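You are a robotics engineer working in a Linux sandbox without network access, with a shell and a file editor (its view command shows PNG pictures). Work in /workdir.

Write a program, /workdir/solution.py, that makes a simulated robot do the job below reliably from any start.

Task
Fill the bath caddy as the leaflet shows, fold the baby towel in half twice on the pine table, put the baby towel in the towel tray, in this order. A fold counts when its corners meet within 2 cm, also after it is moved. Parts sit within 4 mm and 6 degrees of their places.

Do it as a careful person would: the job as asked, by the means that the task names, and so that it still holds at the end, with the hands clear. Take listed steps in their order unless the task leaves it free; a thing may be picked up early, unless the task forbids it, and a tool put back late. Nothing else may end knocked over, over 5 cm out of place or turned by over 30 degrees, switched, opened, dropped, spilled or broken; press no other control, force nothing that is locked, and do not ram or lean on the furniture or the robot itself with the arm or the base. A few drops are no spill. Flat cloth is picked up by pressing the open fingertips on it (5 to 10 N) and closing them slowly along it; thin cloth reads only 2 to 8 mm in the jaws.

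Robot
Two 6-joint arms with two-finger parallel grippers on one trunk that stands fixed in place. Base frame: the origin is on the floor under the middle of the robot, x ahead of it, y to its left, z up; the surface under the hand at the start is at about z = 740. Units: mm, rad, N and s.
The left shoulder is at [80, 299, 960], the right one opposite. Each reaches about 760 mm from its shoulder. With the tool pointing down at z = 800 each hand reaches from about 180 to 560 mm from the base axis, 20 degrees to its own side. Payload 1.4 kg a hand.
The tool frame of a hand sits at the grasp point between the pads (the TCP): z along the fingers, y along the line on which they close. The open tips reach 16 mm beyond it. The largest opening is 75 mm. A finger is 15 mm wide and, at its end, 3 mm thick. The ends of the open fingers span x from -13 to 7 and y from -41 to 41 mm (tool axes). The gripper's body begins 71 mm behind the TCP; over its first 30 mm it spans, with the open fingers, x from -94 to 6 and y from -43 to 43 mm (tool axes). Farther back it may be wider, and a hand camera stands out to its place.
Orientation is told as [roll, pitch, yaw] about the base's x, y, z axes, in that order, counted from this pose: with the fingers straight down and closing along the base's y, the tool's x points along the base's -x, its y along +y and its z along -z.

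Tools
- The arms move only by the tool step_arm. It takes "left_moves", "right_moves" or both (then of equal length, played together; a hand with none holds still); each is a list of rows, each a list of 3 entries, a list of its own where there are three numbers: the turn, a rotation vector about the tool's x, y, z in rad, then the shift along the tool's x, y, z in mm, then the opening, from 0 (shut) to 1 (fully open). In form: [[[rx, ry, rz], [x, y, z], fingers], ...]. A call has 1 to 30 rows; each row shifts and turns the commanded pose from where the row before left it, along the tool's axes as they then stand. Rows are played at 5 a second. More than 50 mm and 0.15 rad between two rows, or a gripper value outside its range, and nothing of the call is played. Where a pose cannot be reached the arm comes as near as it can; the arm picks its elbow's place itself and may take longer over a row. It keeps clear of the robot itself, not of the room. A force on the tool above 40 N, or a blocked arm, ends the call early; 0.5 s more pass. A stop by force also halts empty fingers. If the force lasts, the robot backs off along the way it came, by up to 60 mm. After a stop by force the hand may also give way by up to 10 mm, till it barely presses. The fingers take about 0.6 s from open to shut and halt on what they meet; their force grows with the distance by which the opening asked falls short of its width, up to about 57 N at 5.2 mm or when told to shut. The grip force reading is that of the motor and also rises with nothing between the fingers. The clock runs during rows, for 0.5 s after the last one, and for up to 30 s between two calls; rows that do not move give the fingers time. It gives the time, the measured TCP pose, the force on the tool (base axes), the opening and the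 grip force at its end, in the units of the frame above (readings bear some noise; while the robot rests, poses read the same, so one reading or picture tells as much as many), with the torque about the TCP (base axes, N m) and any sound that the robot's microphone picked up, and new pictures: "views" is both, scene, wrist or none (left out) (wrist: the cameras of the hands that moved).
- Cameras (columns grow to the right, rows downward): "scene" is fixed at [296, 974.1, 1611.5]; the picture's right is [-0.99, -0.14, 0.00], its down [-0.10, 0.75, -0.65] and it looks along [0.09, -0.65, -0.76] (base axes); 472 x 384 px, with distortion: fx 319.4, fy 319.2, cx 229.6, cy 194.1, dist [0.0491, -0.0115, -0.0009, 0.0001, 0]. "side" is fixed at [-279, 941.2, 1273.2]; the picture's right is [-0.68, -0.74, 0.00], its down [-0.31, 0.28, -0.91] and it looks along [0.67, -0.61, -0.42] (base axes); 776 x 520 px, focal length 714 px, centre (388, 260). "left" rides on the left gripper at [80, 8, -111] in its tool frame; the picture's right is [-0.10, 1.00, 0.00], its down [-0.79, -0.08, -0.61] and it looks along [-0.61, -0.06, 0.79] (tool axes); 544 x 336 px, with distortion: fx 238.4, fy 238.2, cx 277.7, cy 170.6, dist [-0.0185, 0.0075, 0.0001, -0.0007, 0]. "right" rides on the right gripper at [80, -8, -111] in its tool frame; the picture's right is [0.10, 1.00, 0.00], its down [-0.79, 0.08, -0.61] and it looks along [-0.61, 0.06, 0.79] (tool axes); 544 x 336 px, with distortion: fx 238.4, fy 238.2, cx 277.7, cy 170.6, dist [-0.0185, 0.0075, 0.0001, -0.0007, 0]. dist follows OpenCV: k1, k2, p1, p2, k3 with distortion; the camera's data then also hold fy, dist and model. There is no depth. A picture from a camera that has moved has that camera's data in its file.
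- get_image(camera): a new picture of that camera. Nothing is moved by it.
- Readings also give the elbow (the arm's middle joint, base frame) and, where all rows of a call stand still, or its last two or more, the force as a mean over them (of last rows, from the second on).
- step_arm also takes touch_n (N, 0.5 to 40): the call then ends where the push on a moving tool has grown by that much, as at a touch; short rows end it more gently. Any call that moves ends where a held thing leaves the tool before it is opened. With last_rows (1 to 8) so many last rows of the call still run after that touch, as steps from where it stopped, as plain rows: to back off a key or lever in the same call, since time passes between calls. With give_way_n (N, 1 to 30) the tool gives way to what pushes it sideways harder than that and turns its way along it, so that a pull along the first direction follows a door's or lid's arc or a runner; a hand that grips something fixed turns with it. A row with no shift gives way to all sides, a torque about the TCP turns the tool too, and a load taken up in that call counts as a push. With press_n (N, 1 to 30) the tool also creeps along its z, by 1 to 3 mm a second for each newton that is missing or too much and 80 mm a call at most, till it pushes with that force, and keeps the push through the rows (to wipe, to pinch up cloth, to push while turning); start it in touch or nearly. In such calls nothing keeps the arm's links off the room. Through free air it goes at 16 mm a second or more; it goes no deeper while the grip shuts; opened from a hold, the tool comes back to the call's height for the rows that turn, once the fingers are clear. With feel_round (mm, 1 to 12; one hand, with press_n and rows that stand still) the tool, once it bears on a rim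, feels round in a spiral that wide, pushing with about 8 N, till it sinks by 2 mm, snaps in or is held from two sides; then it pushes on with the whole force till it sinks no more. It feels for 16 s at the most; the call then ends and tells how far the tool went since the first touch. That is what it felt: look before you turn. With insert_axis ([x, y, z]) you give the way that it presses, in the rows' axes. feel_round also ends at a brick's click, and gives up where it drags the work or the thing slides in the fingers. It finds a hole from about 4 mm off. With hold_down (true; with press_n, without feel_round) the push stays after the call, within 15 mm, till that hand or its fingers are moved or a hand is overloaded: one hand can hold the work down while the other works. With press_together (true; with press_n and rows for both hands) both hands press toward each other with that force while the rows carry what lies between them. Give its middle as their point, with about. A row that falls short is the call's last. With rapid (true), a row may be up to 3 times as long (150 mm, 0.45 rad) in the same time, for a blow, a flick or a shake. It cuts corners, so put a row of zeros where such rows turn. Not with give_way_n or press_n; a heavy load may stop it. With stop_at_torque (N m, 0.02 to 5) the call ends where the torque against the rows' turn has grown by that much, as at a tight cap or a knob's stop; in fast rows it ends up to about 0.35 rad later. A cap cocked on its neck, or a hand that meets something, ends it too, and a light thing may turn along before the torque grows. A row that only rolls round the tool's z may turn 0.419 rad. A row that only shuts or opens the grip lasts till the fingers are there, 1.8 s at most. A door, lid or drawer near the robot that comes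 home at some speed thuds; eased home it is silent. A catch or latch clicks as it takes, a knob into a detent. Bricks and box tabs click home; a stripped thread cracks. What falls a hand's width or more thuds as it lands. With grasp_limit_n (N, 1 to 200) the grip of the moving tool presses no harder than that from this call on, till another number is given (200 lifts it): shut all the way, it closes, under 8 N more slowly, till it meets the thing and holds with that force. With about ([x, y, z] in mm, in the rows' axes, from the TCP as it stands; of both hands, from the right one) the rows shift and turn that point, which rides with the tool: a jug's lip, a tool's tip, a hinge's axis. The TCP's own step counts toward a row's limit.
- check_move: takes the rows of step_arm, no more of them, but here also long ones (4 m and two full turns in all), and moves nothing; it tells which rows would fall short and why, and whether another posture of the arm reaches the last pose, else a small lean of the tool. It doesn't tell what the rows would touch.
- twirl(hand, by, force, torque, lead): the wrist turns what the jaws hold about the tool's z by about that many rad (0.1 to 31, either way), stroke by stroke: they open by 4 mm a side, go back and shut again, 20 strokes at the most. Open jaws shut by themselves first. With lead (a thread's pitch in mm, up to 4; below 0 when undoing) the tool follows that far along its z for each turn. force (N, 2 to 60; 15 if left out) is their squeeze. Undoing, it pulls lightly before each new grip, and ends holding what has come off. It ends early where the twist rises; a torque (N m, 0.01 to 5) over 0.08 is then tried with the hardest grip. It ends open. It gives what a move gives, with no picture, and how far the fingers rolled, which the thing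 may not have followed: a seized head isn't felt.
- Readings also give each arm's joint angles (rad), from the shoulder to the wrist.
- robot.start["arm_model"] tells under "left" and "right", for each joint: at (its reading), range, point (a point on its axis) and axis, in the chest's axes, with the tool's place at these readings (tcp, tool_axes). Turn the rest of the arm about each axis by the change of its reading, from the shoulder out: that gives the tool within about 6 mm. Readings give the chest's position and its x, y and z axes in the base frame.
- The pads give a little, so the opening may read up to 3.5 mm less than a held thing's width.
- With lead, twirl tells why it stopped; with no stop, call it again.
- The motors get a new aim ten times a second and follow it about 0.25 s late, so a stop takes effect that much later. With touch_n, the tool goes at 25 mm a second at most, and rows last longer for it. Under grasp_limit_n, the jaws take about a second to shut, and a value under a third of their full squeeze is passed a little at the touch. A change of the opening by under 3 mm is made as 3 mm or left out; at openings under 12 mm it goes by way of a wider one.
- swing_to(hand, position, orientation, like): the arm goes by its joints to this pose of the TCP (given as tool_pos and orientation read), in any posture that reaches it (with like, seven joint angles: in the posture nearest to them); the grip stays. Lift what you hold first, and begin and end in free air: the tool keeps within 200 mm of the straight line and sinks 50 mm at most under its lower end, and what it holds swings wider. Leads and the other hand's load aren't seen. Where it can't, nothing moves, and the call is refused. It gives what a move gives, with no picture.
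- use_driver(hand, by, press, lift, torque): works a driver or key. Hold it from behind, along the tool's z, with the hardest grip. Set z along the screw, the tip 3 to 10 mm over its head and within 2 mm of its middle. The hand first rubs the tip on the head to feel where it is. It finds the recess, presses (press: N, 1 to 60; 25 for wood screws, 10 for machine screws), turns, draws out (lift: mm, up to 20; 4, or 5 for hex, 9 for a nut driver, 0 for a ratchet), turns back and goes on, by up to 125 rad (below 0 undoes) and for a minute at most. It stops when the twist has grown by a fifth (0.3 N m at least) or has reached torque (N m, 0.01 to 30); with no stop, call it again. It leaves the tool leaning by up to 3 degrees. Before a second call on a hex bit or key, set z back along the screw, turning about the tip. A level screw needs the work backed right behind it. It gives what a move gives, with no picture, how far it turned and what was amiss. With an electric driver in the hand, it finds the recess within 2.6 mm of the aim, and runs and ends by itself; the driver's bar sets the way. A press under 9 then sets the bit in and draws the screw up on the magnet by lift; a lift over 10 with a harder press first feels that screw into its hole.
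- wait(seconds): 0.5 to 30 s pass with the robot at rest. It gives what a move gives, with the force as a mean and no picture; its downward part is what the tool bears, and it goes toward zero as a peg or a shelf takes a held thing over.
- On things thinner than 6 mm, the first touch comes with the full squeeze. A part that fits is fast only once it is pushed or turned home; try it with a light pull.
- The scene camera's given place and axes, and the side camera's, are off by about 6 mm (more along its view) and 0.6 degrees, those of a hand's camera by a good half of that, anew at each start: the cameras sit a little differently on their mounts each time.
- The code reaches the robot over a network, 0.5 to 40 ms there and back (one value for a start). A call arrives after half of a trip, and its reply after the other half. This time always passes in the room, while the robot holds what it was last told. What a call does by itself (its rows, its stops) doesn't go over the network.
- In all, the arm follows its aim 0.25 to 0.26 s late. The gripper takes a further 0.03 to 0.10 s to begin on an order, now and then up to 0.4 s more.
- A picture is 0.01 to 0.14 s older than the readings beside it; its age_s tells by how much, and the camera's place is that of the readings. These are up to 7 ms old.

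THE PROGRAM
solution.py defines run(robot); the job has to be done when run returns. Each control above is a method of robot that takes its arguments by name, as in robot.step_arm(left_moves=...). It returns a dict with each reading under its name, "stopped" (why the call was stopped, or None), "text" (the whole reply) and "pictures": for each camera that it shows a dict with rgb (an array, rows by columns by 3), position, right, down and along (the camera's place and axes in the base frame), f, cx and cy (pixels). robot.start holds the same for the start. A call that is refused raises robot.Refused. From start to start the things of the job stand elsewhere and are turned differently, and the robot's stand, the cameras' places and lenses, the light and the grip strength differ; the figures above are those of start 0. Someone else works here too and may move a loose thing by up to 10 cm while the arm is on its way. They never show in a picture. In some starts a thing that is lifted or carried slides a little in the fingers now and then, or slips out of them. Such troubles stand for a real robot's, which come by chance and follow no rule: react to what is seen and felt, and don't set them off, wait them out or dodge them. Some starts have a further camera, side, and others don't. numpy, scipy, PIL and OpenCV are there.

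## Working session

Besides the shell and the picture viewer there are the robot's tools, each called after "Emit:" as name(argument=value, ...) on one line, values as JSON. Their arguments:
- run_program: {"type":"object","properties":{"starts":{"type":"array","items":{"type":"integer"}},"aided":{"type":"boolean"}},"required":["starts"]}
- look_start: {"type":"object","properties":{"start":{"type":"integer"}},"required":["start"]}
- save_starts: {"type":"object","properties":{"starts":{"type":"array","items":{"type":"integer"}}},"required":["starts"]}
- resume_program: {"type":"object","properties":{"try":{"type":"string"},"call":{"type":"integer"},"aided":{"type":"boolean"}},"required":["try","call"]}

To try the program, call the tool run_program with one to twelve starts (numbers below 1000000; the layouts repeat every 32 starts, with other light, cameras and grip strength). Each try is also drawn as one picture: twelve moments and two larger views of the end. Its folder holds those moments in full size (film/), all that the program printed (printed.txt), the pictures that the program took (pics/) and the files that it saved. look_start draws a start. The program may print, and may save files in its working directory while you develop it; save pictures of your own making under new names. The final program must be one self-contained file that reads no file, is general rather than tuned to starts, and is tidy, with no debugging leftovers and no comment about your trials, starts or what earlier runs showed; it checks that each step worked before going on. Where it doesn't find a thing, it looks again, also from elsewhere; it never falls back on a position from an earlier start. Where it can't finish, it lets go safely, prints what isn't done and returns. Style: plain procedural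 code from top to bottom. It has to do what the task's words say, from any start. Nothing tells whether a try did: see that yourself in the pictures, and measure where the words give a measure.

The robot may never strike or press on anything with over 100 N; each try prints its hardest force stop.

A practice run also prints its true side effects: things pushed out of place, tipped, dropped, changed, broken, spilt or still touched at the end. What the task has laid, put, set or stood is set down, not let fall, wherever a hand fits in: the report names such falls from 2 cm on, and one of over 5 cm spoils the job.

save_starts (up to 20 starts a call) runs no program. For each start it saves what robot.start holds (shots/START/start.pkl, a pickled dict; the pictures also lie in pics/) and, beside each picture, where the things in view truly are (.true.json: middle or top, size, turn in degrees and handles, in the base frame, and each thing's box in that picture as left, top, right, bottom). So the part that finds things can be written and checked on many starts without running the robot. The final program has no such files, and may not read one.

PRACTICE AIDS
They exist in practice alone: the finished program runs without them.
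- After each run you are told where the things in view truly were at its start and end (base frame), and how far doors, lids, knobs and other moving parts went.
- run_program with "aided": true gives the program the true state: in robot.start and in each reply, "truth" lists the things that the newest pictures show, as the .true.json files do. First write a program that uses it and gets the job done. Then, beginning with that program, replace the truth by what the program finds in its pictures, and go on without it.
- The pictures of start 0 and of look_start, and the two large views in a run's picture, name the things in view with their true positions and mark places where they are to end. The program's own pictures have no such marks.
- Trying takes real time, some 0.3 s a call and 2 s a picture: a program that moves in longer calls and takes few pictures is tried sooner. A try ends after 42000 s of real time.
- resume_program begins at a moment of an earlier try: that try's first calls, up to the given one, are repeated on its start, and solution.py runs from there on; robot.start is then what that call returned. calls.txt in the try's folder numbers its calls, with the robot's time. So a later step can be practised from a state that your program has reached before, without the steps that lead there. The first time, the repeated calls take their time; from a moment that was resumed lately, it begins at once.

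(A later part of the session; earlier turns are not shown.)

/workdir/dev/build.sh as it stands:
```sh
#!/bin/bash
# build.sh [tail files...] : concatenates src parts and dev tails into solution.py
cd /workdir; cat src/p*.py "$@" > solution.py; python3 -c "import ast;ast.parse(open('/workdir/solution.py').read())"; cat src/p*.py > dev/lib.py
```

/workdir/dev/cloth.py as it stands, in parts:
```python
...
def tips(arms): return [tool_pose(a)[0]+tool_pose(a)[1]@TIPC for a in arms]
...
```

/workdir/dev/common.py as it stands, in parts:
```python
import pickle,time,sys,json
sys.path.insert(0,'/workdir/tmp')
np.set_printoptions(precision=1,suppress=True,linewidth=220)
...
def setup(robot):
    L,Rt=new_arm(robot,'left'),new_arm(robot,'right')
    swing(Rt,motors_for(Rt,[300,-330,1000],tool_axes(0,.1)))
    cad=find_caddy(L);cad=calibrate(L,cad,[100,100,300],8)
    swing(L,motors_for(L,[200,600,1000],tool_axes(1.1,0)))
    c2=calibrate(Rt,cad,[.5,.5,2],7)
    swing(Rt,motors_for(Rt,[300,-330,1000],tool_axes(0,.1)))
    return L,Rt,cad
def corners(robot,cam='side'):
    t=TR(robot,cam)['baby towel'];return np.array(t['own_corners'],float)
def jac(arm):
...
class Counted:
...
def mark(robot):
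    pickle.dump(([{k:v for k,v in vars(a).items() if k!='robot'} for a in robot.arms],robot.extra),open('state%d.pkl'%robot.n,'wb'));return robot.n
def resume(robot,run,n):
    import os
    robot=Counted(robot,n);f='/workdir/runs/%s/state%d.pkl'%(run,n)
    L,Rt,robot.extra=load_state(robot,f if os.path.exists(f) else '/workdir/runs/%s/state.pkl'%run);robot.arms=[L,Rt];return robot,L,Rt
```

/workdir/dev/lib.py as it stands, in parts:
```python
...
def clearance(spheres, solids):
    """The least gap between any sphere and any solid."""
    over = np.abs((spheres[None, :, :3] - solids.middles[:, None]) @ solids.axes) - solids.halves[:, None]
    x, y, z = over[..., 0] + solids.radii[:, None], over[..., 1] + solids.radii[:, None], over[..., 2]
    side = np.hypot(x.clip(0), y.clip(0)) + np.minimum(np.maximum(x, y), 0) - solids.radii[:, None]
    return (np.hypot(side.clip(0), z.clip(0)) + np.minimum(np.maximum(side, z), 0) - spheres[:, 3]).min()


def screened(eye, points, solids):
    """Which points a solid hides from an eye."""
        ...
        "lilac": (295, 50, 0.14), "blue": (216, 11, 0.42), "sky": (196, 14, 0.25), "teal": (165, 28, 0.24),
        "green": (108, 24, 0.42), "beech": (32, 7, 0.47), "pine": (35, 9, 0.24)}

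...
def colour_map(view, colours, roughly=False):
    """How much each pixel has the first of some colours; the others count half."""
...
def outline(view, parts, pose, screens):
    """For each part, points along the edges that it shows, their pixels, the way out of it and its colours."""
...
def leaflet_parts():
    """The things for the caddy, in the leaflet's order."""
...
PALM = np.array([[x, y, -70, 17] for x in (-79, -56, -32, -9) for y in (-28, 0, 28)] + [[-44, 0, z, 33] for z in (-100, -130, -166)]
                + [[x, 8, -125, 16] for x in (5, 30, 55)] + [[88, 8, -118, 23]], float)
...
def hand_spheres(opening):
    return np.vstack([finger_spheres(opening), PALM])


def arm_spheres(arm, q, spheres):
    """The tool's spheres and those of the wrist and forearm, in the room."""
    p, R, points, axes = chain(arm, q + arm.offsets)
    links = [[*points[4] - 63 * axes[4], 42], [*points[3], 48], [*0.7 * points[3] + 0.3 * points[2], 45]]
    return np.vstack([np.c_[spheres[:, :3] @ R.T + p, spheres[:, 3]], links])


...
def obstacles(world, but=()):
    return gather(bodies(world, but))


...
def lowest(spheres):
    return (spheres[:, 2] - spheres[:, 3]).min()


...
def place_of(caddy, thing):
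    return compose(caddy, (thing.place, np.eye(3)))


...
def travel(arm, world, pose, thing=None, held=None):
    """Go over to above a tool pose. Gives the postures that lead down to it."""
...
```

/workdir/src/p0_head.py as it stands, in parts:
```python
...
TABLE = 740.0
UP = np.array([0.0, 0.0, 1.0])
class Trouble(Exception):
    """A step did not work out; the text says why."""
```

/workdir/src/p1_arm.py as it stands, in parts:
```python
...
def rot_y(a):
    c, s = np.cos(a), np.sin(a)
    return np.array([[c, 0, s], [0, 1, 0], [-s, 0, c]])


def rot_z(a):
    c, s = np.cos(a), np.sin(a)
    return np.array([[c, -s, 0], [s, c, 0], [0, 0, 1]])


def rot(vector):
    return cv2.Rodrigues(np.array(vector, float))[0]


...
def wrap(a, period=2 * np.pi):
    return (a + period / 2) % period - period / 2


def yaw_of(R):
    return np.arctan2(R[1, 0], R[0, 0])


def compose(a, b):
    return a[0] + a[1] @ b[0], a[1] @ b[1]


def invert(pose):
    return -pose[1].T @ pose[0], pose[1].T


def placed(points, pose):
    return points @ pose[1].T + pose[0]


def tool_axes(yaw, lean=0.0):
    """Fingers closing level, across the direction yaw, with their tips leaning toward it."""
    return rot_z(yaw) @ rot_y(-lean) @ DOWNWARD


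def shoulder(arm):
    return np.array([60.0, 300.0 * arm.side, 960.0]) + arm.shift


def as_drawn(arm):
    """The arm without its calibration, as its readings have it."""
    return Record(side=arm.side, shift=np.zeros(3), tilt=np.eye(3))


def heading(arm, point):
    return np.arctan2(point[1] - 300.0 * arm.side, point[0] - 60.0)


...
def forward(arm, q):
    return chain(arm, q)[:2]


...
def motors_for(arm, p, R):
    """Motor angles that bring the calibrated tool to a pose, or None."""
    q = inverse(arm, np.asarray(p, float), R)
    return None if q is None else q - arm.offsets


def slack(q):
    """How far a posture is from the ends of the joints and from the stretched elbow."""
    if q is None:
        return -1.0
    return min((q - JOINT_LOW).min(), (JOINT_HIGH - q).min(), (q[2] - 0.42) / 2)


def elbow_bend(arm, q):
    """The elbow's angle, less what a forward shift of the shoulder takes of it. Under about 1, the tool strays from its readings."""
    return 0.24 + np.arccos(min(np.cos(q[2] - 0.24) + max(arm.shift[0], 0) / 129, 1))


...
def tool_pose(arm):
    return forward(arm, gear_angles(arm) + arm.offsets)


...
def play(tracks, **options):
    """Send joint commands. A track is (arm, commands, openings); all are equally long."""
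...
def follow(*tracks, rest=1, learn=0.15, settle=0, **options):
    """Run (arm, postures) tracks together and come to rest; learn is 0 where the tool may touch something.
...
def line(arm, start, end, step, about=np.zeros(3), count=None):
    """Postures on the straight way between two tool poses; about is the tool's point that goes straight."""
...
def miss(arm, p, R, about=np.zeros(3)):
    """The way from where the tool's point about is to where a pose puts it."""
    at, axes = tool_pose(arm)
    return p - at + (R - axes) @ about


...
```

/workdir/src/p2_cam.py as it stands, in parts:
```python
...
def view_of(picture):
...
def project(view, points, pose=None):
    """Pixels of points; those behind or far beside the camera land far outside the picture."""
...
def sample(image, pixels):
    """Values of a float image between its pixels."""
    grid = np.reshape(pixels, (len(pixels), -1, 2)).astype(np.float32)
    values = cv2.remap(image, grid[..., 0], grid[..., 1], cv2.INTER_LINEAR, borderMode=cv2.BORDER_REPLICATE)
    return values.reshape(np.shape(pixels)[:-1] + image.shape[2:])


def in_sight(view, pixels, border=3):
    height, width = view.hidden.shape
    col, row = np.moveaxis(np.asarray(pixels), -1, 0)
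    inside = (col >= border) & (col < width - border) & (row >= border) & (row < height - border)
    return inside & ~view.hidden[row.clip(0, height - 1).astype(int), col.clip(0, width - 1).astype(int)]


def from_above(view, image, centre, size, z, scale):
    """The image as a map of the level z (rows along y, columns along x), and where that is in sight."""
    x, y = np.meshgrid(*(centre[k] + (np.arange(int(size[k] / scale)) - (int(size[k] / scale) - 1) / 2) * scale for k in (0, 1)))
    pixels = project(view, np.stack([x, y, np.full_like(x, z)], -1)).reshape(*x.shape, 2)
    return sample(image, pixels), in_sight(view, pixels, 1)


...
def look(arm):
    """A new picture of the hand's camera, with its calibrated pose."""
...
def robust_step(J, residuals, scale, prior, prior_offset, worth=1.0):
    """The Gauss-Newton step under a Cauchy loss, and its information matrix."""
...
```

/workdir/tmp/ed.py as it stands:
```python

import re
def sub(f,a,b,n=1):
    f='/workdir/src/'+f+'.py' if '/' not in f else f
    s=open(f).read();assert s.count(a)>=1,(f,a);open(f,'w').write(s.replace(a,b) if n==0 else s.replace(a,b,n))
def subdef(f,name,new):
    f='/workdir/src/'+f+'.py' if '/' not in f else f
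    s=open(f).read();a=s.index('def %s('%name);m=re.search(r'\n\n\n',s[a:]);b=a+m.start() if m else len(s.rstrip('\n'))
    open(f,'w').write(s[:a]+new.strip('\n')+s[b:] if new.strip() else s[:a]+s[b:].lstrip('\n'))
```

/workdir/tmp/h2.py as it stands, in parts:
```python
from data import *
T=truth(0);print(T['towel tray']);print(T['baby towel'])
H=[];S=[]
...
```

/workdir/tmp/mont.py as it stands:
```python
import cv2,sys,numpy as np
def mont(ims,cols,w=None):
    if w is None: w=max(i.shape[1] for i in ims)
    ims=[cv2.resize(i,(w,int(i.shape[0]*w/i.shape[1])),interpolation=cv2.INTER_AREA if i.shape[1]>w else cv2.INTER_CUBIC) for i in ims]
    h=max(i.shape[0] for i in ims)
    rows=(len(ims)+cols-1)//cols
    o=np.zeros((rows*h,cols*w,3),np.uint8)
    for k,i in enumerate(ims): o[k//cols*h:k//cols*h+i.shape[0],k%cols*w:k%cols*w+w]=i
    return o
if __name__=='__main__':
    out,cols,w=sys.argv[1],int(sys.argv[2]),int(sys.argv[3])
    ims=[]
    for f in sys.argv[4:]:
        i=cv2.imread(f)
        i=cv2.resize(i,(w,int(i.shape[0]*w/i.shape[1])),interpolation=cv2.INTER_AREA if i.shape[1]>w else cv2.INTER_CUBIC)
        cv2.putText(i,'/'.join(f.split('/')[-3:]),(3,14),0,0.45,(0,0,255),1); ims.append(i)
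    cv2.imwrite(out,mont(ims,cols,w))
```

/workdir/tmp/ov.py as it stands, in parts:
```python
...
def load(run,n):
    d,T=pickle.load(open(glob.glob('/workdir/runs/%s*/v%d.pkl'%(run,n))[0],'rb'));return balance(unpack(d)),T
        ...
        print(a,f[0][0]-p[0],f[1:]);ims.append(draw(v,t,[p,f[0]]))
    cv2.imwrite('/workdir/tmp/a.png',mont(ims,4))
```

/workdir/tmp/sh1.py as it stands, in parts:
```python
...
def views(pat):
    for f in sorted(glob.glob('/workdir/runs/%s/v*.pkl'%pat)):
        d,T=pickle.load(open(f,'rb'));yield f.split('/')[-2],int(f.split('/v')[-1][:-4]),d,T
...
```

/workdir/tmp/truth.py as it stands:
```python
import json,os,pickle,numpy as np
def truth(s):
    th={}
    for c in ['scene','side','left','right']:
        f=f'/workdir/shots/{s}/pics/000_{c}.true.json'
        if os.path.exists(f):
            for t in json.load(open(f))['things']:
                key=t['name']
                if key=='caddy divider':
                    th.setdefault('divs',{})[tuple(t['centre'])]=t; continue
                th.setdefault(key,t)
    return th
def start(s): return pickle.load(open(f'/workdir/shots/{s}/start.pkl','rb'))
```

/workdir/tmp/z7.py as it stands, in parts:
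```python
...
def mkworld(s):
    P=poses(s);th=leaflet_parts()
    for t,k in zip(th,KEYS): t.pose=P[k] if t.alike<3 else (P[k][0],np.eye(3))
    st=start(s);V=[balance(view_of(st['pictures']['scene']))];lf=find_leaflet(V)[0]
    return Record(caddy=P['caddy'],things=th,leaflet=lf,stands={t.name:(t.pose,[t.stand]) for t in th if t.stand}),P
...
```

```bash
cd /workdir; cat tmp/z7.py | head -30; ls runs/044_start34 runs/044_start34/pics | head -50; python3 - <<'E'
import sys;sys.path.insert(0,'tmp')
from data import *
V=pickle.load(open('runs/044_start34/views.pkl','rb'));print(V[0].keys())
t=truth(0);print(t['brush block'],t['pine table'])
E
```

```text
from data import *
import time
KEYS=['divider0','divider1','soap','jar','duck','yellow','blue','pink','green','brush','thermometer']
def mkworld(s):
    P=poses(s);th=leaflet_parts()
    for t,k in zip(th,KEYS): t.pose=P[k] if t.alike<3 else (P[k][0],np.eye(3))
    st=start(s);V=[balance(view_of(st['pictures']['scene']))];lf=find_leaflet(V)[0]
    return Record(caddy=P['caddy'],things=th,leaflet=lf,stands={t.name:(t.pose,[t.stand]) for t in th if t.stand}),P
arm=Record(side=1,hand='left',shift=np.zeros(3),tilt=np.eye(3),offsets=np.zeros(6))
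if __name__=='__main__':
  for s in map(int,sys.argv[1:]):
    w,P=mkworld(s);o=[];t0=time.time()
    for t in w.things:
        for n in range(5):
            try: m,pl=next_move(arm,w,t)
            except Trouble: o.append(t.name[:5]+' NONE');break
            g=pl.grasp
            if not pl.final or pl.cost>8 or g.key[0] and 'duck' not in t.name: o.append('%s%s %.0f g%d l%.1f%s'%(m.name[:5],'' if pl.final else '>%d,%d'%tuple(pl.goal[0][:2]),pl.cost,g.key[0],LEANS[g.key[2]],' +%.0f'%(pl.goal[0][2]-744) if pl.final and pl.goal[0][2]>745 else ''))
            m.pose=pl.goal
            if pl.final:break
        t.pose=place_of(w.caddy,t);t.placed=True
    if o: print(s,'%.0fs'%(time.time()-t0),'|'.join(o),flush=True)
runs/044_start34:
calls.txt
film
film.png
log.txt
pics
printed.txt
solution.py
state51.pkl
views.pkl

runs/044_start34/pics:
000_left.json
000_left.png
000_right.json
000_right.png
000_scene.json
000_scene.png
000_side.json
000_side.png
005_left.json
005_left.png
009_left.json
009_left.png
012_left.json
012_left.png
016_left.json
016_left.png
019_left.json
019_left.png
023_left.json
023_left.png
027_left.json
027_left.png
030_left.json
030_left.png
034_left.json
034_left.png
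039_right.json
039_right.png
042_right.json
042_right.png
046_right.json
046_right.png
050_right.json
050_right.png
054_right.json
054_right.png
057_right.json
057_right.png
dict_keys(['s3', 's4', 't0', 't1'])
{'name': 'brush block', 'centre': [317.0, 212.0, 756.0], 'size': [44.0, 104.0, 32.0], 'yaw': -85.0, 'tilt': 0, 'foot_top_z': [740.0, 772.0], 'box': [240, 181, 270, 197]} {'name': 'pine table', 'top': [595.0, 200.0, 740.0], 'size': [1380.0, 780.0], 'yaw': -90.0}
```

```bash
cd /workdir && python3 - <<'E'
import sys;sys.path.insert(0,'tmp')
from ed import *
sub('p3_see','"green": (108, 24, 0.42), "beech"','"green": (108, 24, 0.42), "purple": (267, 22, 0.17), "beech"')
E
cat > src/p7_towel.py <<'E'


# ---------------------------------------------------------- seeing the towel
# An edge's frame lies at its middle, with x into the cloth.

TOWEL_LENGTH, TOWEL_WIDTH = 338.0, 260.0
TRAY_SOLID = (0, 0, 95, 115, 25, 0, 30)


def patch_box(views, colour, height):
    """The frame and the size of the least rectangle round the largest patch of a colour on a level, or None."""
    centre = np.array([450.0, -50.0])
    charts = [from_above(view, colour_map(view, colour), centre, (800, 1200), TABLE + height, 2.0) for view in views]
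    share = sum(chart * seen for chart, seen in charts) / (sum(seen for _, seen in charts) + 0.01)
    rims = cv2.findContours(cv2.morphologyEx(np.uint8(share > 0.4), cv2.MORPH_OPEN, np.ones((3, 3))), cv2.RETR_EXTERNAL, cv2.CHAIN_APPROX_NONE)[0]
    rims = [rim for rim in rims if cv2.contourArea(rim) > 2000]
    if not rims:
        return None
    rim = max(rims, key=cv2.contourArea)
    R = rot_z(wrap(np.radians(cv2.minAreaRect(rim)[2]), np.pi / 2))
    points = (centre + 2 * rim[:, 0] - np.array(share.shape[::-1]) + 1) @ R[:2, :2]
    return (R @ np.r_[(points.min(0) + points.max(0)) / 2, TABLE], R), np.ptp(points, axis=0) + 2


def edge_of(frame, size, quarter, height):
    """An edge of a rectangle and its half length: the near, right, far or left one for quarter 0 to 3."""
    R = frame[1] @ rot_z(quarter * np.pi / 2)
    return (frame[0] - R[:, 0] * size[quarter % 2] / 2 + height * UP, R), size[1 - quarter % 2] / 2


def cloth_ends(view, spots, outward, search, screens):
    """How far out from each spot the picture shows the cloth to end, and where it shows that plainly."""
    offsets = np.arange(-search - 6, search + 6.01, 0.5)
    points = spots[:, None] + offsets[:, None] * outward
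    pixels = project(view, points).reshape(*points.shape[:2], 2)
    seen = in_sight(view, pixels) & ~screened(view.p, points.reshape(-1, 3), screens).reshape(points.shape[:2])
    cloth, unseen = np.cumsum(sample(colour_map(view, "purple"), pixels), 1), np.cumsum(~seen, 1)
    drop = (2 * cloth[:, 12:-12] - cloth[:, :-24] - cloth[:, 24:]) / 12 * (unseen[:, 24:] == unseen[:, :-24])
    return offsets[12 + drop.argmax(1)], drop.max(1) > 0.6


def see_edge(views, edge, half, screens, search=35):
    """An edge of the towel and its half length, as pictures show it and the two edges beside it; None if they don't."""
    for reach in (search, 12):
        lines = [(np.array([[0, y, 0] for y in np.linspace(15 - half, half - 15, 24)]), np.array([-1, 0, 0]))]
        lines += [(np.array([[x, side * half, 0] for x in range(15, 100, 7)]), np.array([0, side, 0])) for side in (1, -1)]
        rows = []
        for (spots, outward), view in product(lines, views):
            found, plain = cloth_ends(view, placed(spots, edge), edge[1] @ outward, reach, screens)
            rows += [[*outward[:2], abs(outward[1]), np.cross(spot, outward)[2] * 1e-3, gap] for spot, gap in zip(spots[plain], found[plain])]
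        rows = np.reshape(rows, (-1, 5))
        if (rows[:, 2] == 0).sum() < 6 or (rows[:, 2] == 1).sum() < 4:
            return None
        step = robust_step(rows[:, :4], -rows[:, 4], reach / 6, np.diag(1 / np.square([40, 40, 5, 100])), np.zeros(4))[0]
        edge, half = compose(edge, (np.r_[step[:2], 0], rot_z(step[3] * 1e-3))), half + step[2]
    return edge, half


def view_table(arm, world, point):
    """A picture of the table ahead from above a point."""
    lean = np.interp(np.linalg.norm(point[:2] - shoulder(arm)[:2]), [260, 390, 450, 510], [-0.08, 0.14, 0.28, 0.48])
    R = rot_z(heading(arm, point)) @ rot_y(-lean) @ tool_axes(-heading(arm, point))
    follow((arm, travel(arm, world, (np.r_[point[:2], 990], R))), rest=2)
    return look(arm)


def see_towel(arms, world, height):
    """Pictures of the towel from both hands, and the frame and size of its outline."""
    views = []
    for places in ([(250, 270), (250, -160)], [(390, 200), (390, -90)], [(300, 420), (330, -330)]):
        views += [view_table(arm, world, np.array(place, float)) for arm, place in zip(arms, places)]
        box = patch_box(views, "purple", height)
        if box and len(views) > 2:
            return views, *box
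    raise Trouble("the towel was not found")


def see_tray(arm, world):
    """Find the tray; its frame has y along its long sides."""
    views = []
    for place in [(330, -250), (400, -330), (400, -150), (270, -400), (480, -280)]:
        views.append(view_table(arm, world, np.array(place, float)))
        box = patch_box(views, "sky", 28)
        if box and np.abs(np.sort(box[1]) - np.multiply(TRAY_SOLID[2:4], 2)).max() < 14:
            (p, R), size = box
            world.stands["tray"] = ((p, rot_z(wrap(yaw_of(R) + (size[0] > size[1]) * np.pi / 2, np.pi))), [TRAY_SOLID])
            return world.stands["tray"][0]
    raise Trouble("the towel tray was not found")


# --------------------------------------------------------- handling the towel
# An edge is taken between one finger on the cloth and one on the table beside it.
# The hand is placed by a point of its own, most often the pinch between the tips.

PINCH = np.array([1.0, 0.0, 12.0])
TILTS = np.array(list(product(np.arange(-0.5, 0.81, 0.05), np.arange(-0.7, 0.71, 0.05))))


def cloth_pose(arm, solids, point, inward, scoop, firmness=4.0, own=PINCH):
    """The tool's pose with its own point at a point and the jaws closing along inward. The tips tilt
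    inward by about scoop, and otherwise as little as the reach and the solids allow."""
    across = np.cross(UP, inward)
    yaw = np.arctan2(across[1], across[0])
    yaw = heading(arm, point) + wrap(yaw - heading(arm, point), np.pi) if abs(inward[1]) > 0.7 else yaw - np.pi * (arm.side * across[1] > 0)
    dislikes = np.square((TILTS - [scoop, 0]) * [firmness, 3]).sum(1)
    best = (np.inf, None)
    for k in np.argsort(dislikes):
        if dislikes[k] > best[0]:
            break
        R = rot(np.cross(TILTS[k] @ [inward, across], UP)) @ tool_axes(yaw)
        q = motors_for(arm, point - R @ own, R)
        if slack(q) > 0.06:
            spheres = arm_spheres(arm, q, PALM)
            gap = min(clearance(spheres, solids), lowest(spheres) - TABLE - 15)
            cost = dislikes[k] + (max(1.05 - elbow_bend(arm, q), 0) / 0.3) ** 2 + (max(5 - gap, 0) / 1.5) ** 2
            best = min(best, (cost, (point - R @ own, R)), key=lambda item: item[0])
    if best[1] is None:
        raise Trouble("the towel is out of reach")
    return best[1]


def glide(arms, paths, step=18.0, **options):
    """Take each arm's pinch straight through the poses of its path, all arms in step."""
    ways, postures = [[tool_pose(arm), *path] for arm, path in zip(arms, paths)], [[] for _ in arms]
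    for k in range(1, len(ways[0])):
        count = max(len(line(arm, way[k - 1], way[k], step, PINCH)) for arm, way in zip(arms, ways))
        for arm, way, run in zip(arms, ways, postures):
            run += line(arm, way[k - 1], way[k], step, PINCH, count)
    return follow(*zip(arms, postures), **options)


def set_jaws(arms, opening):
    """Go to an opening at once. A halt because the cloth moves in the jaws does no harm."""
    for _ in range(2):
        try:
            return play([(arm, [arm.command] * 2, [opening / 75] * 2) for arm in arms], grasp_limit_n=200)
        except Trouble as trouble:
            print("While working the jaws: %s" % trouble)


def edge_poses(arm, world, point, inward, grip):
    """The poses in which the hand presses on the cloth inside a point of its edge. Where the outer finger has
    no room there, the inner one first pushes the edge inward."""
    solids, spheres = obstacles(world), hand_spheres(grip.opening)
    R = cloth_pose(arm, solids, point, inward, grip.scoop)[1]
    inner = np.array([1, np.sign(R[:, 1] @ inward) * (grip.opening / 2 + 1.5), 16])

    def pose_at(push, scoop, firmness):
        p, R = cloth_pose(arm, solids, point + (grip.bite + push) * inward, inward, scoop, firmness, inner)
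        return p + (TABLE + 1 - min((p + R @ (inner * [1, side, 1]))[2] for side in (1, -1))) * UP, R

    def is_free(pose):
        return clearance(np.c_[placed(spheres[:, :3], pose), spheres[:, 3]], solids) > 2

    for push in range(0, 61, 5):
        last = pose_at(push, grip.scoop, 60)
        if is_free(last) and abs(last[1][:, 2] @ inward - grip.scoop) < 0.04:
            break
    tilts = [scoop for scoop in np.arange(grip.scoop, -0.46, -0.05) if is_free(pose_at(0, scoop, 60))] if push else [grip.scoop]
    return [pose_at(push * share, grip.scoop * share + min(tilts, key=abs, default=-0.45) * (1 - share), 60) if push else last
            for share in np.linspace(0, 1, 4)]


def lifted(pose, height):
    return pose[0] + height * UP, pose[1]


def hover_over(arms, world, poses, grip):
    for arm, pose in zip(arms, poses):
        arm.grip = grip.opening / 75
        follow((arm, travel(arm, world, lifted(pose, 70))), rest=2)


def grip_edge(arms, paths, grip):
    """Press on the cloth along the paths and shut the jaws. Tells whether all hands hold its layers."""
    glide(arms, [[lifted(path[0], 10)] for path in paths], step=10, learn=0.6)
    pressed = [[(p - grip.depth * (UP + 0.3 * rot_z(heading(arm, p))[:, 0]), R) for p, R in path] for arm, path in zip(arms, paths)]
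    glide(arms, pressed, step=6, learn=0)
    set_jaws(arms, 0)
    return all(arm.width > grip.least for arm in arms)


def release(arms, opening):
    """Let the cloth go and rise from it."""
    set_jaws(arms, opening)
    glide(arms, [[lifted(tool_pose(arm), 30)] for arm in arms], step=10, learn=0)
    glide(arms, [[lifted(tool_pose(arm), 50)] for arm in arms], step=25, learn=0)


def carry(arms, world, grip, frame, knots, apart=0.0):
    """Take the held edge through knots (x, y, height, scoop) of a frame whose x points into the cloth as it lay."""
    solids = obstacles(world)
    glide(arms, [[cloth_pose(arm, solids, placed(np.array([x, y + arm.side * apart / 2, height]), (np.r_[frame[0][:2], TABLE], frame[1])), frame[1][:, 0], scoop)
                  for x, y, height, scoop in knots] for arm in arms], learn=0)
    if any(arm.width < 0.6 * grip.least for arm in arms):
        raise Trouble("the towel slipped out of the fingers")


# ---------------------------------------------------------- folding the towel

SINGLE = Record(opening=36.0, bite=24.0, scoop=0.1, depth=9.0, least=1.2)
DOUBLE = Record(opening=44.0, bite=33.0, scoop=0.25, depth=9.0, least=3.5)
HANDS_APART = TOWEL_WIDTH - 38
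STAGGER = 11.0


def take_edge(arms, world, quarter, height, grip, apart=0.0):
    """Find an edge of the towel, look at it from close by and grip it. Gives its frame."""
    for attempt in range(4):
        views, frame, size = see_towel(world.arms, world, height)
        found = see_edge(views, *edge_of(frame, size, quarter, height), obstacles(world))
        for arm in world.arms:
            if arm not in arms:
                view_table(arm, world, shoulder(arm) + [190, 60 * arm.side, 0])

        def paths(edge):
            return [edge_poses(arm, world, edge[0] + arm.side * apart / 2 * edge[1][:, 1], edge[1][:, 0], grip) for arm in arms]

        if found:
            hover_over(arms, world, [path[0] for path in paths(found[0])], grip)
            close = see_edge([look(arm) for arm in arms], *found, obstacles(world), 20)
            if close and np.linalg.norm(close[0][0] - found[0][0]) < 15:
                if grip_edge(arms, paths(close[0]), grip):
                    return close[0]
                release(arms, grip.opening)
    raise Trouble("the towel's edge could not be gripped")


def free_lane(world, fold):
    """How far to the side of a fold line's frame the folded towel has most room, also for a finger at its right."""
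    solids = obstacles(world)
    rims = [(np.array([[x, y, 5, 0] for x in range(first, last, 10)], float), wanted)
            for first, last, y, wanted in [(-40, 180, 130 + STAGGER, 14), (-40, 180, -130, 10), (65, 100, -130, 36)]]

    def crowding(shift):
        gaps = [wanted - clearance(np.c_[placed(rim[:, :3] + [0, shift, 0], fold), rim[:, 3]], solids) for rim, wanted in rims]
        return np.square(np.maximum(gaps, 0)) @ [1, 1, 0.25] + 0.02 * shift ** 2
    return min(range(-40, 41, 2), key=crowding)


def fold_away(arms, world):
    """The first fold: both hands take the near edge, draw the towel flat and lay that edge on the far one."""
    p, R = take_edge(arms, world, 0, 3, SINGLE, HANDS_APART)
    held = np.mean([placed(placed(PINCH, tool_pose(arm)), invert((p, R)))[0] for arm in arms])
    fold = np.clip(p[0], 297, 320) + HANDS_APART / 2 * abs(R[1, 0]) - p[0]
    lane = free_lane(world, (np.r_[(p + fold * R[:, 0])[:2], TABLE], R))
    carry(arms, world, SINGLE, (p, R), [(held, 0, 20, 0.05), (fold - 65, lane / 2, 25, 0), (fold - 65, lane, 166, 0)], HANDS_APART)
    guess = p + R @ [fold + TOWEL_LENGTH / 2, lane, 0], R @ rot_z(np.pi)
    found = see_edge([look(arm) for arm in arms], guess, TOWEL_WIDTH / 2, obstacles(world), 45)
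    p, R = found[0] if found else guess
    carry(arms, world, SINGLE, (p, R @ rot_z(np.pi)), [(x, STAGGER, height, 0) for x, height in ((-169, 158), (-50, 46), (-12, 24))], HANDS_APART)
    release(arms, 24)


def fold_aside(arm, world):
    """The second fold: one hand takes the middle of the right edge and lays it on the left one."""
    p, R = take_edge([arm], world, 1, 7, DOUBLE)
    carry([arm], world, DOUBLE, (p, R), [(10, 0, 12, 0.25), (65, 0, 65, 0), (125, 0, 118, 0)])
    guess = p + R[:, 0] * (TOWEL_WIDTH + STAGGER), R @ rot_z(np.pi)
    found = see_edge([look(arm)], guess, TOWEL_LENGTH / 4, obstacles(world), 30)
    p, R = found[0] if found else guess
    carry([arm], world, DOUBLE, (p, R @ rot_z(np.pi)), [(x - STAGGER, 0, height, 0) for x, height in ((-65, 72), (-14, 36))])
    release([arm], 26)
E
cat > dev/spyt.py <<'E'

# ---- dev logging for the towel
import functools,traceback
G=Record(robot=None,truth=[],last=None)
def spy(name,after=None,before=None):
    f=globals()[name]
    @functools.wraps(f)
    def g(*a,**k):
        if before: before(*a,**k)
        r=f(*a,**k)
        if after: after(r,*a,**k)
        return r
    globals()[name]=g
def pack(v):
    d={k:x for k,x in vars(v).items() if k in('rgb','hidden','p','R','focal','centre','dist','tool','angles')};d['rgb']=cv2.imencode('.png',v.rgb)[1];d['hidden']=cv2.imencode('.png',v.hidden.astype(np.uint8))[1];return d
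def _look(r,arm):
    G.truth=G.robot.last.get('truth',[]);r.n=G.robot.n
    if G.keep: pickle.dump((pack(r),G.truth),open('v%d.pkl'%r.n,'wb'))
G.keep=False
spy('look',_look)
def tw(T): return next((t for t in T if t['name']=='baby towel'),None)
def snap(tag,cam=None):
    T=G.robot.get_image(camera=cam or ('side' if 'side' in G.robot.start['pictures'] or G.side else 'scene'))['truth'];t=tw(T) or tw(G.robot.get_image(camera='scene')['truth'])
    G.T={x['name']:x for x in T}
    if t is None: P('SNAP',tag,'unseen');return
    c=np.array(t['own_corners'],float);G.c=c;G.t=t
    P('SNAP',tag,mark(G.robot),c.ravel().astype(int),t['top_z'],t.get('lies_open'));return c
G.side=False
def _edge(r,views,edge,half,*a):
    t=tw(G.truth)
    if r is None or t is None: P(' EDGE',G.robot.n,None if r is None else (r[0][0],r[1]));return
    (p,R),h=r;c=placed(np.array(t['own_corners'],float),invert((p,R)))
    P(' EDGE',G.robot.n,p[:2],'yaw %.1f half %.1f'%(np.degrees(wrap(yaw_of(R),np.pi/2)),h),'moved',placed(p,invert(edge))[:2],'true',[(k,int(round(x[0])),int(round(x[1]))) for k,x in enumerate(c) if abs(x[0])<50])
spy('see_edge',_edge)
spy('see_towel',lambda r,*a:P(' BOX',G.robot.n,r[1][0][:2],'%.1f'%np.degrees(yaw_of(r[1][1])),r[2]))
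def _tray(r,*a):
    t=next((t for t in G.truth if t['name']=='towel tray'),None)
    P('TRAY',G.robot.n,r[0][:2],t and (r[0][:2]-t['top'][:2],round(np.degrees(wrap(yaw_of(r[1])-np.radians(t['yaw']+90),np.pi)),1)))
spy('see_tray',_tray)
spy('patch_box',lambda r,views,colour,h:P(' sky',r and r[1]) if colour=='sky' else None)
def _grip(r,arms,paths,grip):
    P(' GRIP',G.robot.n,r,[(a.hand[0],a.width,-miss(a,*path[-1],PINCH),'push %.0f'%np.linalg.norm((path[-1][0]-path[0][0])[:2]),path[0][1][:2,2]*100,path[-1][1][:2,2]*100) for a,path in zip(arms,paths)]);snap('grip')
spy('grip_edge',_grip)
def _glide(r,arms,paths,**k): G.last=[(a.hand[0],a.width,-miss(a,*path[-1],PINCH),path[-1][1][:2,2]*100) for a,path in zip(arms,paths)]
spy('glide',_glide)
def _carry(r,*a,**k): P(' CARRY',G.robot.n,G.last);snap('carry')
spy('carry',_carry)
spy('free_lane',lambda r,*a:P(' lane',r))
spy('regain_command',None,lambda arm,reply:P('REGAIN',G.robot.n,arm.hand,reply['stopped'],(arm.command-arm.q)*1e3))
def rel(tag):
    c=snap(tag);e=c[0]-c[3] if tag=='flat' else None
    P('REL',tag,((c[:3]-c[3])[:,:2]).ravel().astype(int) if tag!='fold1' else np.r_[(c[0]-c[3])[:2],(c[1]-c[2])[:2]].astype(int),'z',(c[:,2]-740).astype(int),'max %.0f'%(max(np.linalg.norm((a-b)[:2]) for a in c for b in c) if tag!='fold1' else max(np.linalg.norm((c[0]-c[3])[:2]),np.linalg.norm((c[1]-c[2])[:2]))))
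def true_world(robot,cad):
    T=robot.get_image(camera='scene')['truth'];things=leaflet_parts();N={'soap':'baby soap','duck':'little duck','thermometer':'bath thermometer','hairbrush':'baby hairbrush'}
    divs=[t for t in T if t['name']=='caddy divider'];D={t['name']:t for t in T}
    for th in things:
        t=(divs.pop() if divs else None) if 'divider' in th.name else D.get(N.get(th.name,th.name))
        if t:
            R=rot_z(np.radians(t['yaw']));th.pose=(np.array([*t['centre'][:2],t['foot_top_z'][0]],float)-(R[:,0]*3 if 'brush' in th.name else 0),R)
    return Record(caddy=cad,things=things,leaflet=None,stands={t.name:(t.pose,[t.stand]) for t in things if t.stand and t.pose},doubted=False)
def auto(robot,table):
    p=np.r_[robot.start['left_tool_pos'],robot.start['right_tool_pos']];best=None
    for run,n in table:
        r,L,Rt=resume(robot,run,n);d=np.linalg.norm(np.r_[forward(as_drawn(L),L.q)[0],forward(as_drawn(Rt),Rt.q)[0]]-p)
        if best is None or d<best[0]: best=(d,r,L,Rt,run,n)
    P('resumed',round(best[0],1),best[4:]);G.robot=best[1];G.side=True
    try: G.robot.get_image(camera='side')
    except Exception: G.side=False
    G.robot.extra.arms=list(best[2:4]);G.keep=True
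    return best[1:4]
E
python3 - <<'E'
import sys;sys.path.insert(0,'/workdir/tmp')
from ed import *
sub('/workdir/dev/common.py',"for a in robot.arms],robot.extra),open('state%d.pkl'","for a in robot.arms],Record(**{k:v for k,v in vars(robot.extra).items() if k!='arms'})),open('state%d.pkl'")
E
cat > dev/tail_t.py <<'E'
def run(robot):
    robot=Counted(robot);G.robot=robot;L,Rt,cad=setup(robot);robot.arms=[L,Rt];robot.cap=400
    world=robot.extra=true_world(robot,cad);world.arms=[L,Rt];G.keep=True
    try:
        see_tray(Rt,world);snap('flat')
        fold_away([L,Rt],world);rel('fold1')
        fold_aside(Rt if G.c[:,1].mean()<90 else L,world);rel('fold2')
        see_towel([L,Rt],world,14);rel('fold2')
    except Exception: P(traceback.format_exc()[-600:])
    except Cap: P('Error: CAP')
E
dev/build.sh dev/common.py dev/spyt.py dev/tail_t.py
cat > tmp/w1.py <<'E'
from z7 import *
import time
R_=Record(side=-1,hand='right',shift=np.zeros(3),tilt=np.eye(3),offsets=np.zeros(6))
for s in range(32):
    w,P=mkworld(s);T=truth(s)
    for t in w.things: t.pose=place_of(w.caddy,t)
    tr=T['towel tray'];w.stands['tray']=((np.array([*tr['top'][:2],740.]),rot_z(np.radians(tr['yaw']+90))),[TRAY_SOLID])
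    c=np.array(T['baby towel']['own_corners']);d=c[0]-c[1];R=rot_z(np.arctan2(-d[0],d[1]));p=(c[0]+c[1])/2;t0=time.time();o=[]
    for a in(arm,R_):
        ps=edge_poses(a,w,p+a.side*111*R[:,1],R[:,0],SINGLE);o.append('push %.0f %s %s'%(np.linalg.norm((ps[-1][0]-ps[0][0])[:2]),(ps[0][1][:2,2]*100).astype(int),(ps[-1][1][:2,2]*100).astype(int)))
    fold=np.clip(p[0],297,320)+111*abs(R[1,0])-p[0];F=(np.r_[(p+fold*R[:,0])[:2],740],R);lane=free_lane(w,F);S=obstacles(w)
    for a in(arm,R_):
        o.append(str((cloth_pose(a,S,placed(np.array([157,lane+11+a.side*111,24]),F),R[:,0],0)[1][:2,2]*100).astype(int)))
    o.append('yc %.0f'%placed(np.array([84,lane,0]),F)[1])
    for a in(arm,R_):
        try:
            ps=edge_poses(a,w,placed(np.array([84,lane-130,3]),F),R[:,1],DOUBLE);e=cloth_pose(a,S,placed(np.array([84,lane+116,36]),F),R[:,1],0)
            o.append('push %.0f %s %s end %s'%(np.linalg.norm((ps[-1][0]-ps[0][0])[:2]),(ps[0][1][:2,2]*100).astype(int),(ps[-1][1][:2,2]*100).astype(int),(e[1][:2,2]*100).astype(int)))
        except Trouble: o.append('none')
    print(s,'%.0fs'%(time.time()-t0),'lane',lane,' | '.join(o),flush=True)
E
python3 tmp/w1.py
```

```text
0 0s lane -16 push 0 [9 0] [9 0] | push 0 [9 0] [9 0] | [0 0] | [0 0] | yc 31 | push 0 [47 24] [47 24] end [0 0] | push 0 [ 0 24] [ 0 24] end [24 19]
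1 0s lane -34 push 0 [9 0] [9 0] | push 0 [9 0] [9 0] | [0 0] | [0 0] | yc 27 | push 7 [20 -4] [46 25] end [0 0] | push 10 [ 0 -9] [-1 24] end [28 15]
2 0s lane 0 push 0 [9 0] [9 0] | push 0 [9 0] [9 0] | [0 0] | [0 0] | yc 30 | push 0 [47 24] [47 24] end [-5  9] | push 10 [ 0 -9] [ 0 24] end [24 19]
3 0s lane -30 push 0 [9 0] [9 0] | push 0 [9 0] [9 0] | [0 0] | [0 0] | yc -75 | push 57 [64  0] [62 18] end [0 0] | push 0 [-1 24] [-1 24] end [4 0]
4 0s lane -26 push 5 [0 0] [10 19] | push 9 [ -1 -34] [  9 -20] | [0 0] | [0 0] | yc 31 | push 0 [43 22] [43 22] end [0 0] | push 0 [ 0 24] [ 0 24] end [25 18]
5 0s lane -30 push 0 [9 0] [9 0] | push 0 [9 0] [9 0] | [0 0] | [0 0] | yc 40 | push 0 [42 24] [42 24] end [ 0 14] | push 0 [ 0 24] [ 0 24] end [29 19]
6 0s lane -14 push 0 [9 0] [9 0] | push 0 [9 0] [9 0] | [0 0] | [0 0] | yc 36 | push 0 [42 24] [42 24] end [0 0] | push 0 [ 0 24] [ 0 24] end [24 19]
7 0s lane 0 push 0 [9 0] [9 0] | push 0 [9 0] [9 0] | [0 0] | [5 9] | yc 100 | push 0 [15 23] [15 23] end [0 0] | push 0 [ 1 24] [ 1 24] end [39 31]
8 0s lane 22 push 0 [9 0] [9 0] | push 0 [9 0] [9 0] | [0 0] | [13 20] | yc 107 | push 7 [4 0] [22 26] end [0 0] | push 7 [0 0] [-1 24] end [44 36]
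9 0s lane 0 push 0 [9 0] [9 0] | push 0 [9 0] [9 0] | [0 4] | [0 0] | yc 36 | push 0 [42 24] [42 24] end [0 0] | push 0 [ 0 24] [ 0 24] end [24 19]
10 0s lane 26 push 0 [9 0] [9 0] | push 0 [9 0] [9 0] | [0 0] | [10 14] | yc 124 | push 10 [ 0 -9] [ 6 24] end [ 0 14] | push 10 [ 0 -9] [ 1 24] end [44 35]
11 0s lane 0 push 0 [9 0] [9 0] | push 0 [9 0] [9 0] | [0 0] | [0 0] | yc 8 | push 0 [55 23] [55 23] end [0 0] | push 0 [ 0 24] [ 0 24] end [19 14]
12 1s lane 6 push 27 [-34   0] [ 9 19] | push 28 [-29   4] [ 10 -14] | [0 4] | [ 9 10] | yc 106 | push 0 [14 24] [14 24] end [0 0] | push 0 [ 0 24] [ 0 24] end [37 33]
13 0s lane -14 push 0 [9 0] [9 0] | push 0 [9 0] [9 0] | [0 0] | [0 0] | yc 38 | push 0 [43 23] [43 23] end [0 0] | push 0 [ 0 24] [ 0 24] end [24 19]
14 0s lane 12 push 0 [9 0] [9 0] | push 0 [9 0] [9 0] | [0 0] | [0 0] | yc 53 | push 11 [ 5 -9] [29 24] end [0 0] | push 5 [ 0 -9] [ 0 24] end [29 24]
15 1s lane 12 push 27 [-34   0] [ 9 19] | push 28 [-29   4] [ 10 -14] | [0 0] | [0 4] | yc 62 | push 8 [  0 -43] [24 24] end [0 0] | push 13 [  9 -43] [ 0 24] end [29 24]
16 0s lane -2 push 12 [-11  23] [ 6 44] | push 7 [0 9] [ 5 52] | [0 0] | [0 4] | yc 43 | push 14 [  3 -43] [36 26] end [0 0] | push 8 [  8 -42] [-1 24] end [27 21]
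17 0s lane -12 push 0 [9 0] [9 0] | push 0 [9 0] [9 0] | [0 0] | [0 0] | yc -12 | push 0 [63 23] [63 23] end [0 0] | push 0 [ 0 24] [ 0 24] end [14 10]
18 0s lane 22 push 12 [-9  0] [ 9 20] | push 13 [-1 43] [ 10 -19] | [ 0 19] | [13 29] | yc 177 | push 2 [0 0] [ 0 24] end [43  1] | push 2 [9 0] [ 0 24] end [52 46]
19 0s lane -10 push 0 [9 0] [9 0] | push 0 [9 0] [9 0] | [0 0] | [5 4] | yc 52 | push 0 [43 22] [43 22] end [0 0] | push 0 [ 0 24] [ 0 24] end [34 23]
20 0s lane 0 push 0 [9 0] [9 0] | push 0 [9 0] [9 0] | [ 4 -5] | [0 0] | yc -83 | push 57 [64 -5] [64 17] end [0 0] | push 0 [ 0 24] [ 0 24] end [4 0]
21 0s lane 10 push 0 [9 0] [9 0] | push 0 [9 0] [9 0] | [0 0] | [0 0] | yc 15 | push 3 [29  1] [54 26] end [0 4] | push 0 [-1 24] [-1 24] end [23 16]
22 0s lane -16 push 0 [9 0] [9 0] | push 0 [9 0] [9 0] | [0 9] | [4 5] | yc 81 | push 0 [24 24] [24 24] end [0 0] | push 2 [0 0] [ 0 24] end [33 29]
23 0s lane -24 push 0 [9 0] [9 0] | push 0 [9 0] [9 0] | [0 0] | [0 0] | yc 28 | push 6 [  6 -19] [46 26] end [ 0 14] | push 12 [  1 -24] [-1 24] end [28 16]
24 0s lane 0 push 0 [9 0] [9 0] | push 0 [9 0] [9 0] | [0 0] | [0 4] | yc 58 | push 0 [33 24] [33 24] end [0 0] | push 0 [ 0 24] [ 0 24] end [29 24]
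25 0s lane -6 push 4 [0 0] [10  9] | push 4 [0 0] [  9 -10] | [0 0] | [0 0] | yc 46 | push 14 [  0 -38] [29 24] end [0 0] | push 9 [  0 -38] [ 0 24] end [29 19]
26 0s lane -26 push 0 [9 0] [9 0] | push 0 [9 0] [9 0] | [0 0] | [9 5] | yc 88 | push 0 [27 25] [27 25] end [0 9] | push 0 [-1 24] [-1 24] end [36 30]
27 0s lane -16 push 4 [0 0] [ 9 10] | push 0 [10 -4] [10 -4] | [0 0] | [0 4] | yc 54 | push 0 [37 25] [37 25] end [0 9] | push 0 [ 0 24] [ 0 24] end [33 20]
28 0s lane 0 push 0 [9 0] [9 0] | push 0 [9 0] [9 0] | [0 0] | [0 0] | yc -10 | push 3 [38  1] [63 24] end [0 0] | push 0 [ 0 24] [ 0 24] end [19 10]
29 0s lane 2 push 0 [9 0] [9 0] | push 0 [9 0] [9 0] | [0 0] | [0 0] | yc -4 | push 0 [60 20] [60 20] end [0 0] | push 0 [ 0 24] [ 0 24] end [20 14]
30 0s lane -18 push 0 [9 1] [9 1] | push 0 [9 1] [9 1] | [0 0] | [0 0] | yc -20 | push 37 [56  6] [60 29] end [0 0] | push 0 [-2 24] [-2 24] end [18 12]
31 0s lane 0 push 0 [9 0] [9 0] | push 0 [9 0] [9 0] | [0 0] | [ 8 20] | yc 115 | push 0 [18 25] [18 25] end [0 9] | push 0 [-1 24] [-1 24] end [45 35]
```

```bash
cd /workdir && python3 - <<'E'
import sys;sys.path.insert(0,'tmp')
from ed import *
sub('p7_towel','''TILTS = np.array(list(product(np.arange(-0.5, 0.81, 0.05), np.arange(-0.7, 0.71, 0.05))))
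''','''TILTS = np.arange(-0.7, 0.71, 0.05)
''')
subdef('p7_towel','cloth_pose','''
def cloth_pose(arm, solids, point, inward, scoop, scoops=TILTS, opening=None):
    """The tool's pose for a pinch at a point, with the jaws closing along inward, and how awkward it is. The tips tilt
    inward by one of scoops, best by scoop, and sideways as little as the reach and the solids allow. With an
    opening, the inner tip is over the point and the lower one on the table."""
    across = np.cross(UP, inward)
    sense = -np.sign(across[0] if abs(across[0]) > 0.7 else -arm.side * across[1]) * -1
    upright, spheres = tool_axes(np.arctan2(sense * across[1], sense * across[0])), hand_spheres(opening) if opening else PALM
    best = Record(cost=np.inf)
    for dislike, ahead, aside in sorted((16 * (ahead - scoop) ** 2 + 9 * aside ** 2, ahead, aside) for ahead in scoops for aside in TILTS):
        if dislike > best.cost:
            break
        R = rot(np.cross(ahead * inward + aside * across, UP)) @ upright
        p = point - R @ PINCH
        if opening:
            tips = [R @ [1, side * (opening / 2 + 1.5), 16] for side in (-sense, sense)]
            p = np.r_[(point - tips[0])[:2], TABLE + 1 - min(tips[0][2], tips[1][2])]
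        q = motors_for(arm, p, R)
        if slack(q) > 0.06:
            body = arm_spheres(arm, q, spheres)
            gap = min(clearance(body, solids), lowest(body[-len(PALM) - 3:]) - TABLE - 15)
            cost = dislike + (max(1.05 - elbow_bend(arm, q), 0) / 0.3) ** 2 + max(4 - gap, 0) ** 2
            best = Record(cost=cost, pose=(p, R)) if cost < best.cost else best
    if np.isinf(best.cost):
        raise Trouble("the towel is out of reach")
    return best
'''.replace('-np.sign(across[0] if abs(across[0]) > 0.7 else -arm.side * across[1]) * -1','np.sign(across[0] if abs(across[0]) > 0.7 else -arm.side * across[1])'))
subdef('p7_towel','edge_poses','''
def edge_poses(arm, world, point, inward, grip):
    """The poses in which the hand presses on the cloth inside a point of its edge. Where the hand has
    no room for that, the inner finger first pushes the edge inward."""
    def pose_at(push, scoops):
        return cloth_pose(arm, obstacles(world), point + (grip.bite + push) * inward, inward, grip.scoop, scoops, grip.opening)

    push = min(range(0, 61, 5), key=lambda push: pose_at(push, [grip.scoop]).cost + push / 10)
    first = np.arcsin(pose_at(0, TILTS[TILTS < grip.scoop + 0.01]).pose[1][:, 2] @ inward) if push else grip.scoop
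    return [pose_at(push * share, [first + (grip.scoop - first) * share]).pose for share in np.linspace(0, 1, 4)]
''')
sub('p7_towel','frame[1][:, 0], scoop)\n','frame[1][:, 0], scoop).pose\n')
sub('/workdir/tmp/w1.py','R[:,0],0)[1]','R[:,0],0).pose[1]')
sub('/workdir/tmp/w1.py','R[:,1],0)\n','R[:,1],0).pose\n')
sub('/workdir/tmp/w1.py',"np.linalg.norm((ps[-1][0]-ps[0][0])[:2])","np.linalg.norm((ps[-1][0]+ps[-1][1]@PINCH-ps[0][0]-ps[0][1]@PINCH)[:2])",0)
E
dev/build.sh dev/common.py dev/spyt.py dev/tail_t.py; python3 tmp/w1.py | awk 'NR==2||NR==3||NR==5||NR==9||NR==11||NR==13||NR==15||NR==16||NR==17||NR==19||NR==24||NR==26||NR==28'
python3 - <<'E'
import sys;sys.path.insert(0,'/workdir/tmp')
from data import *
from mont import mont
ims=[]
for s in (4,16,15,1,23,18):
    v=view_of(start(s)['pictures']['scene']);im,_=from_above(v,v.rgb.astype(np.float32),np.array([420,20]),(600,800),743,1.6);im=np.ascontiguousarray(im[::-1,:,::-1]).astype(np.uint8);cv2.putText(im,str(s),(5,15),0,.5,(0,0,255));ims.append(im)
cv2.imwrite('/workdir/tmp/a.png',mont(ims,3))
E
```

```text
1 0s lane -34 push 0 [9 0] [9 0] | push 0 [9 0] [9 0] | [0 0] | [0 0] | yc 27 | push 9 [15 -9] [50 25] end [0 0] | push 14 [ 0 -9] [-1 24] end [28 15]
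2 0s lane 0 push 0 [9 0] [9 0] | push 0 [9 0] [9 0] | [0 0] | [0 0] | yc 30 | push 0 [47 24] [47 24] end [0 9] | push 5 [24 14] [24 24] end [24 19]
4 0s lane -26 push 10 [0 0] [9 0] | push 9 [-4  0] [  9 -15] | [0 0] | [0 0] | yc 31 | push 0 [43 22] [43 22] end [0 0] | push 0 [ 0 24] [ 0 24] end [25 18]
8 0s lane 22 push 0 [9 0] [9 0] | push 0 [9 0] [9 0] | [0 0] | [13 20] | yc 107 | push 10 [ 5 -4] [22 26] end [0 0] | push 10 [ 5 -4] [-1 24] end [44 36]
10 0s lane 26 push 0 [9 0] [9 0] | push 0 [9 0] [9 0] | [0 0] | [10 14] | yc 124 | push 14 [  4 -10] [ 6 24] end [0 9] | push 14 [  4 -10] [ 1 24] end [44 35]
12 0s lane 6 push 37 [-34   0] [9 0] | push 32 [-34   0] [10 -9] | [0 4] | [ 9 10] | yc 106 | push 0 [14 24] [14 24] end [0 0] | push 0 [ 0 24] [ 0 24] end [37 33]
14 0s lane 12 push 0 [9 0] [9 0] | push 0 [9 0] [9 0] | [0 0] | [0 0] | yc 53 | push 14 [ 5 -9] [29 24] end [0 0] | push 14 [ 0 -9] [ 0 24] end [29 24]
15 1s lane 12 push 37 [-34   0] [9 0] | push 32 [-34   0] [10 -9] | [0 0] | [0 4] | yc 62 | push 21 [ 19 -42] [24 24] end [0 0] | push 21 [ 19 -42] [ 0 24] end [29 24]
16 0s lane -2 push 19 [-14  -1] [9 0] | push 10 [0 0] [9 0] | [0 0] | [0 4] | yc 43 | push 20 [ -1 -48] [36 26] end [0 0] | push 20 [  8 -47] [-1 24] end [27 21]
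18 0s lane 22 push 14 [-9  0] [ 9 15] | push 14 [-4  0] [9 0] | [-5 14] | [13 29] | yc 177 | push 5 [ 9 15] [ 4 24] end [43  1] | push 5 [ 9 15] [ 4 24] end [52 46]
23 0s lane -24 push 0 [9 0] [9 0] | push 0 [9 0] [9 0] | [0 0] | [0 0] | yc 28 | push 9 [ 30 -12] [50 26] end [ 0 14] | push 19 [ 30 -12] [ 3 24] end [28 16]
25 0s lane -6 push 5 [0 0] [9 4] | push 10 [0 0] [9 0] | [0 0] | [0 0] | yc 46 | push 21 [-14 -43] [29 24] end [0 0] | push 21 [  0 -43] [ 0 24] end [29 19]
27 0s lane -16 push 5 [0 0] [9 0] | push 0 [9 0] [9 0] | [0 0] | [0 4] | yc 54 | push 0 [37 25] [37 25] end [0 9] | push 0 [ 0 24] [ 0 24] end [33 20]
```

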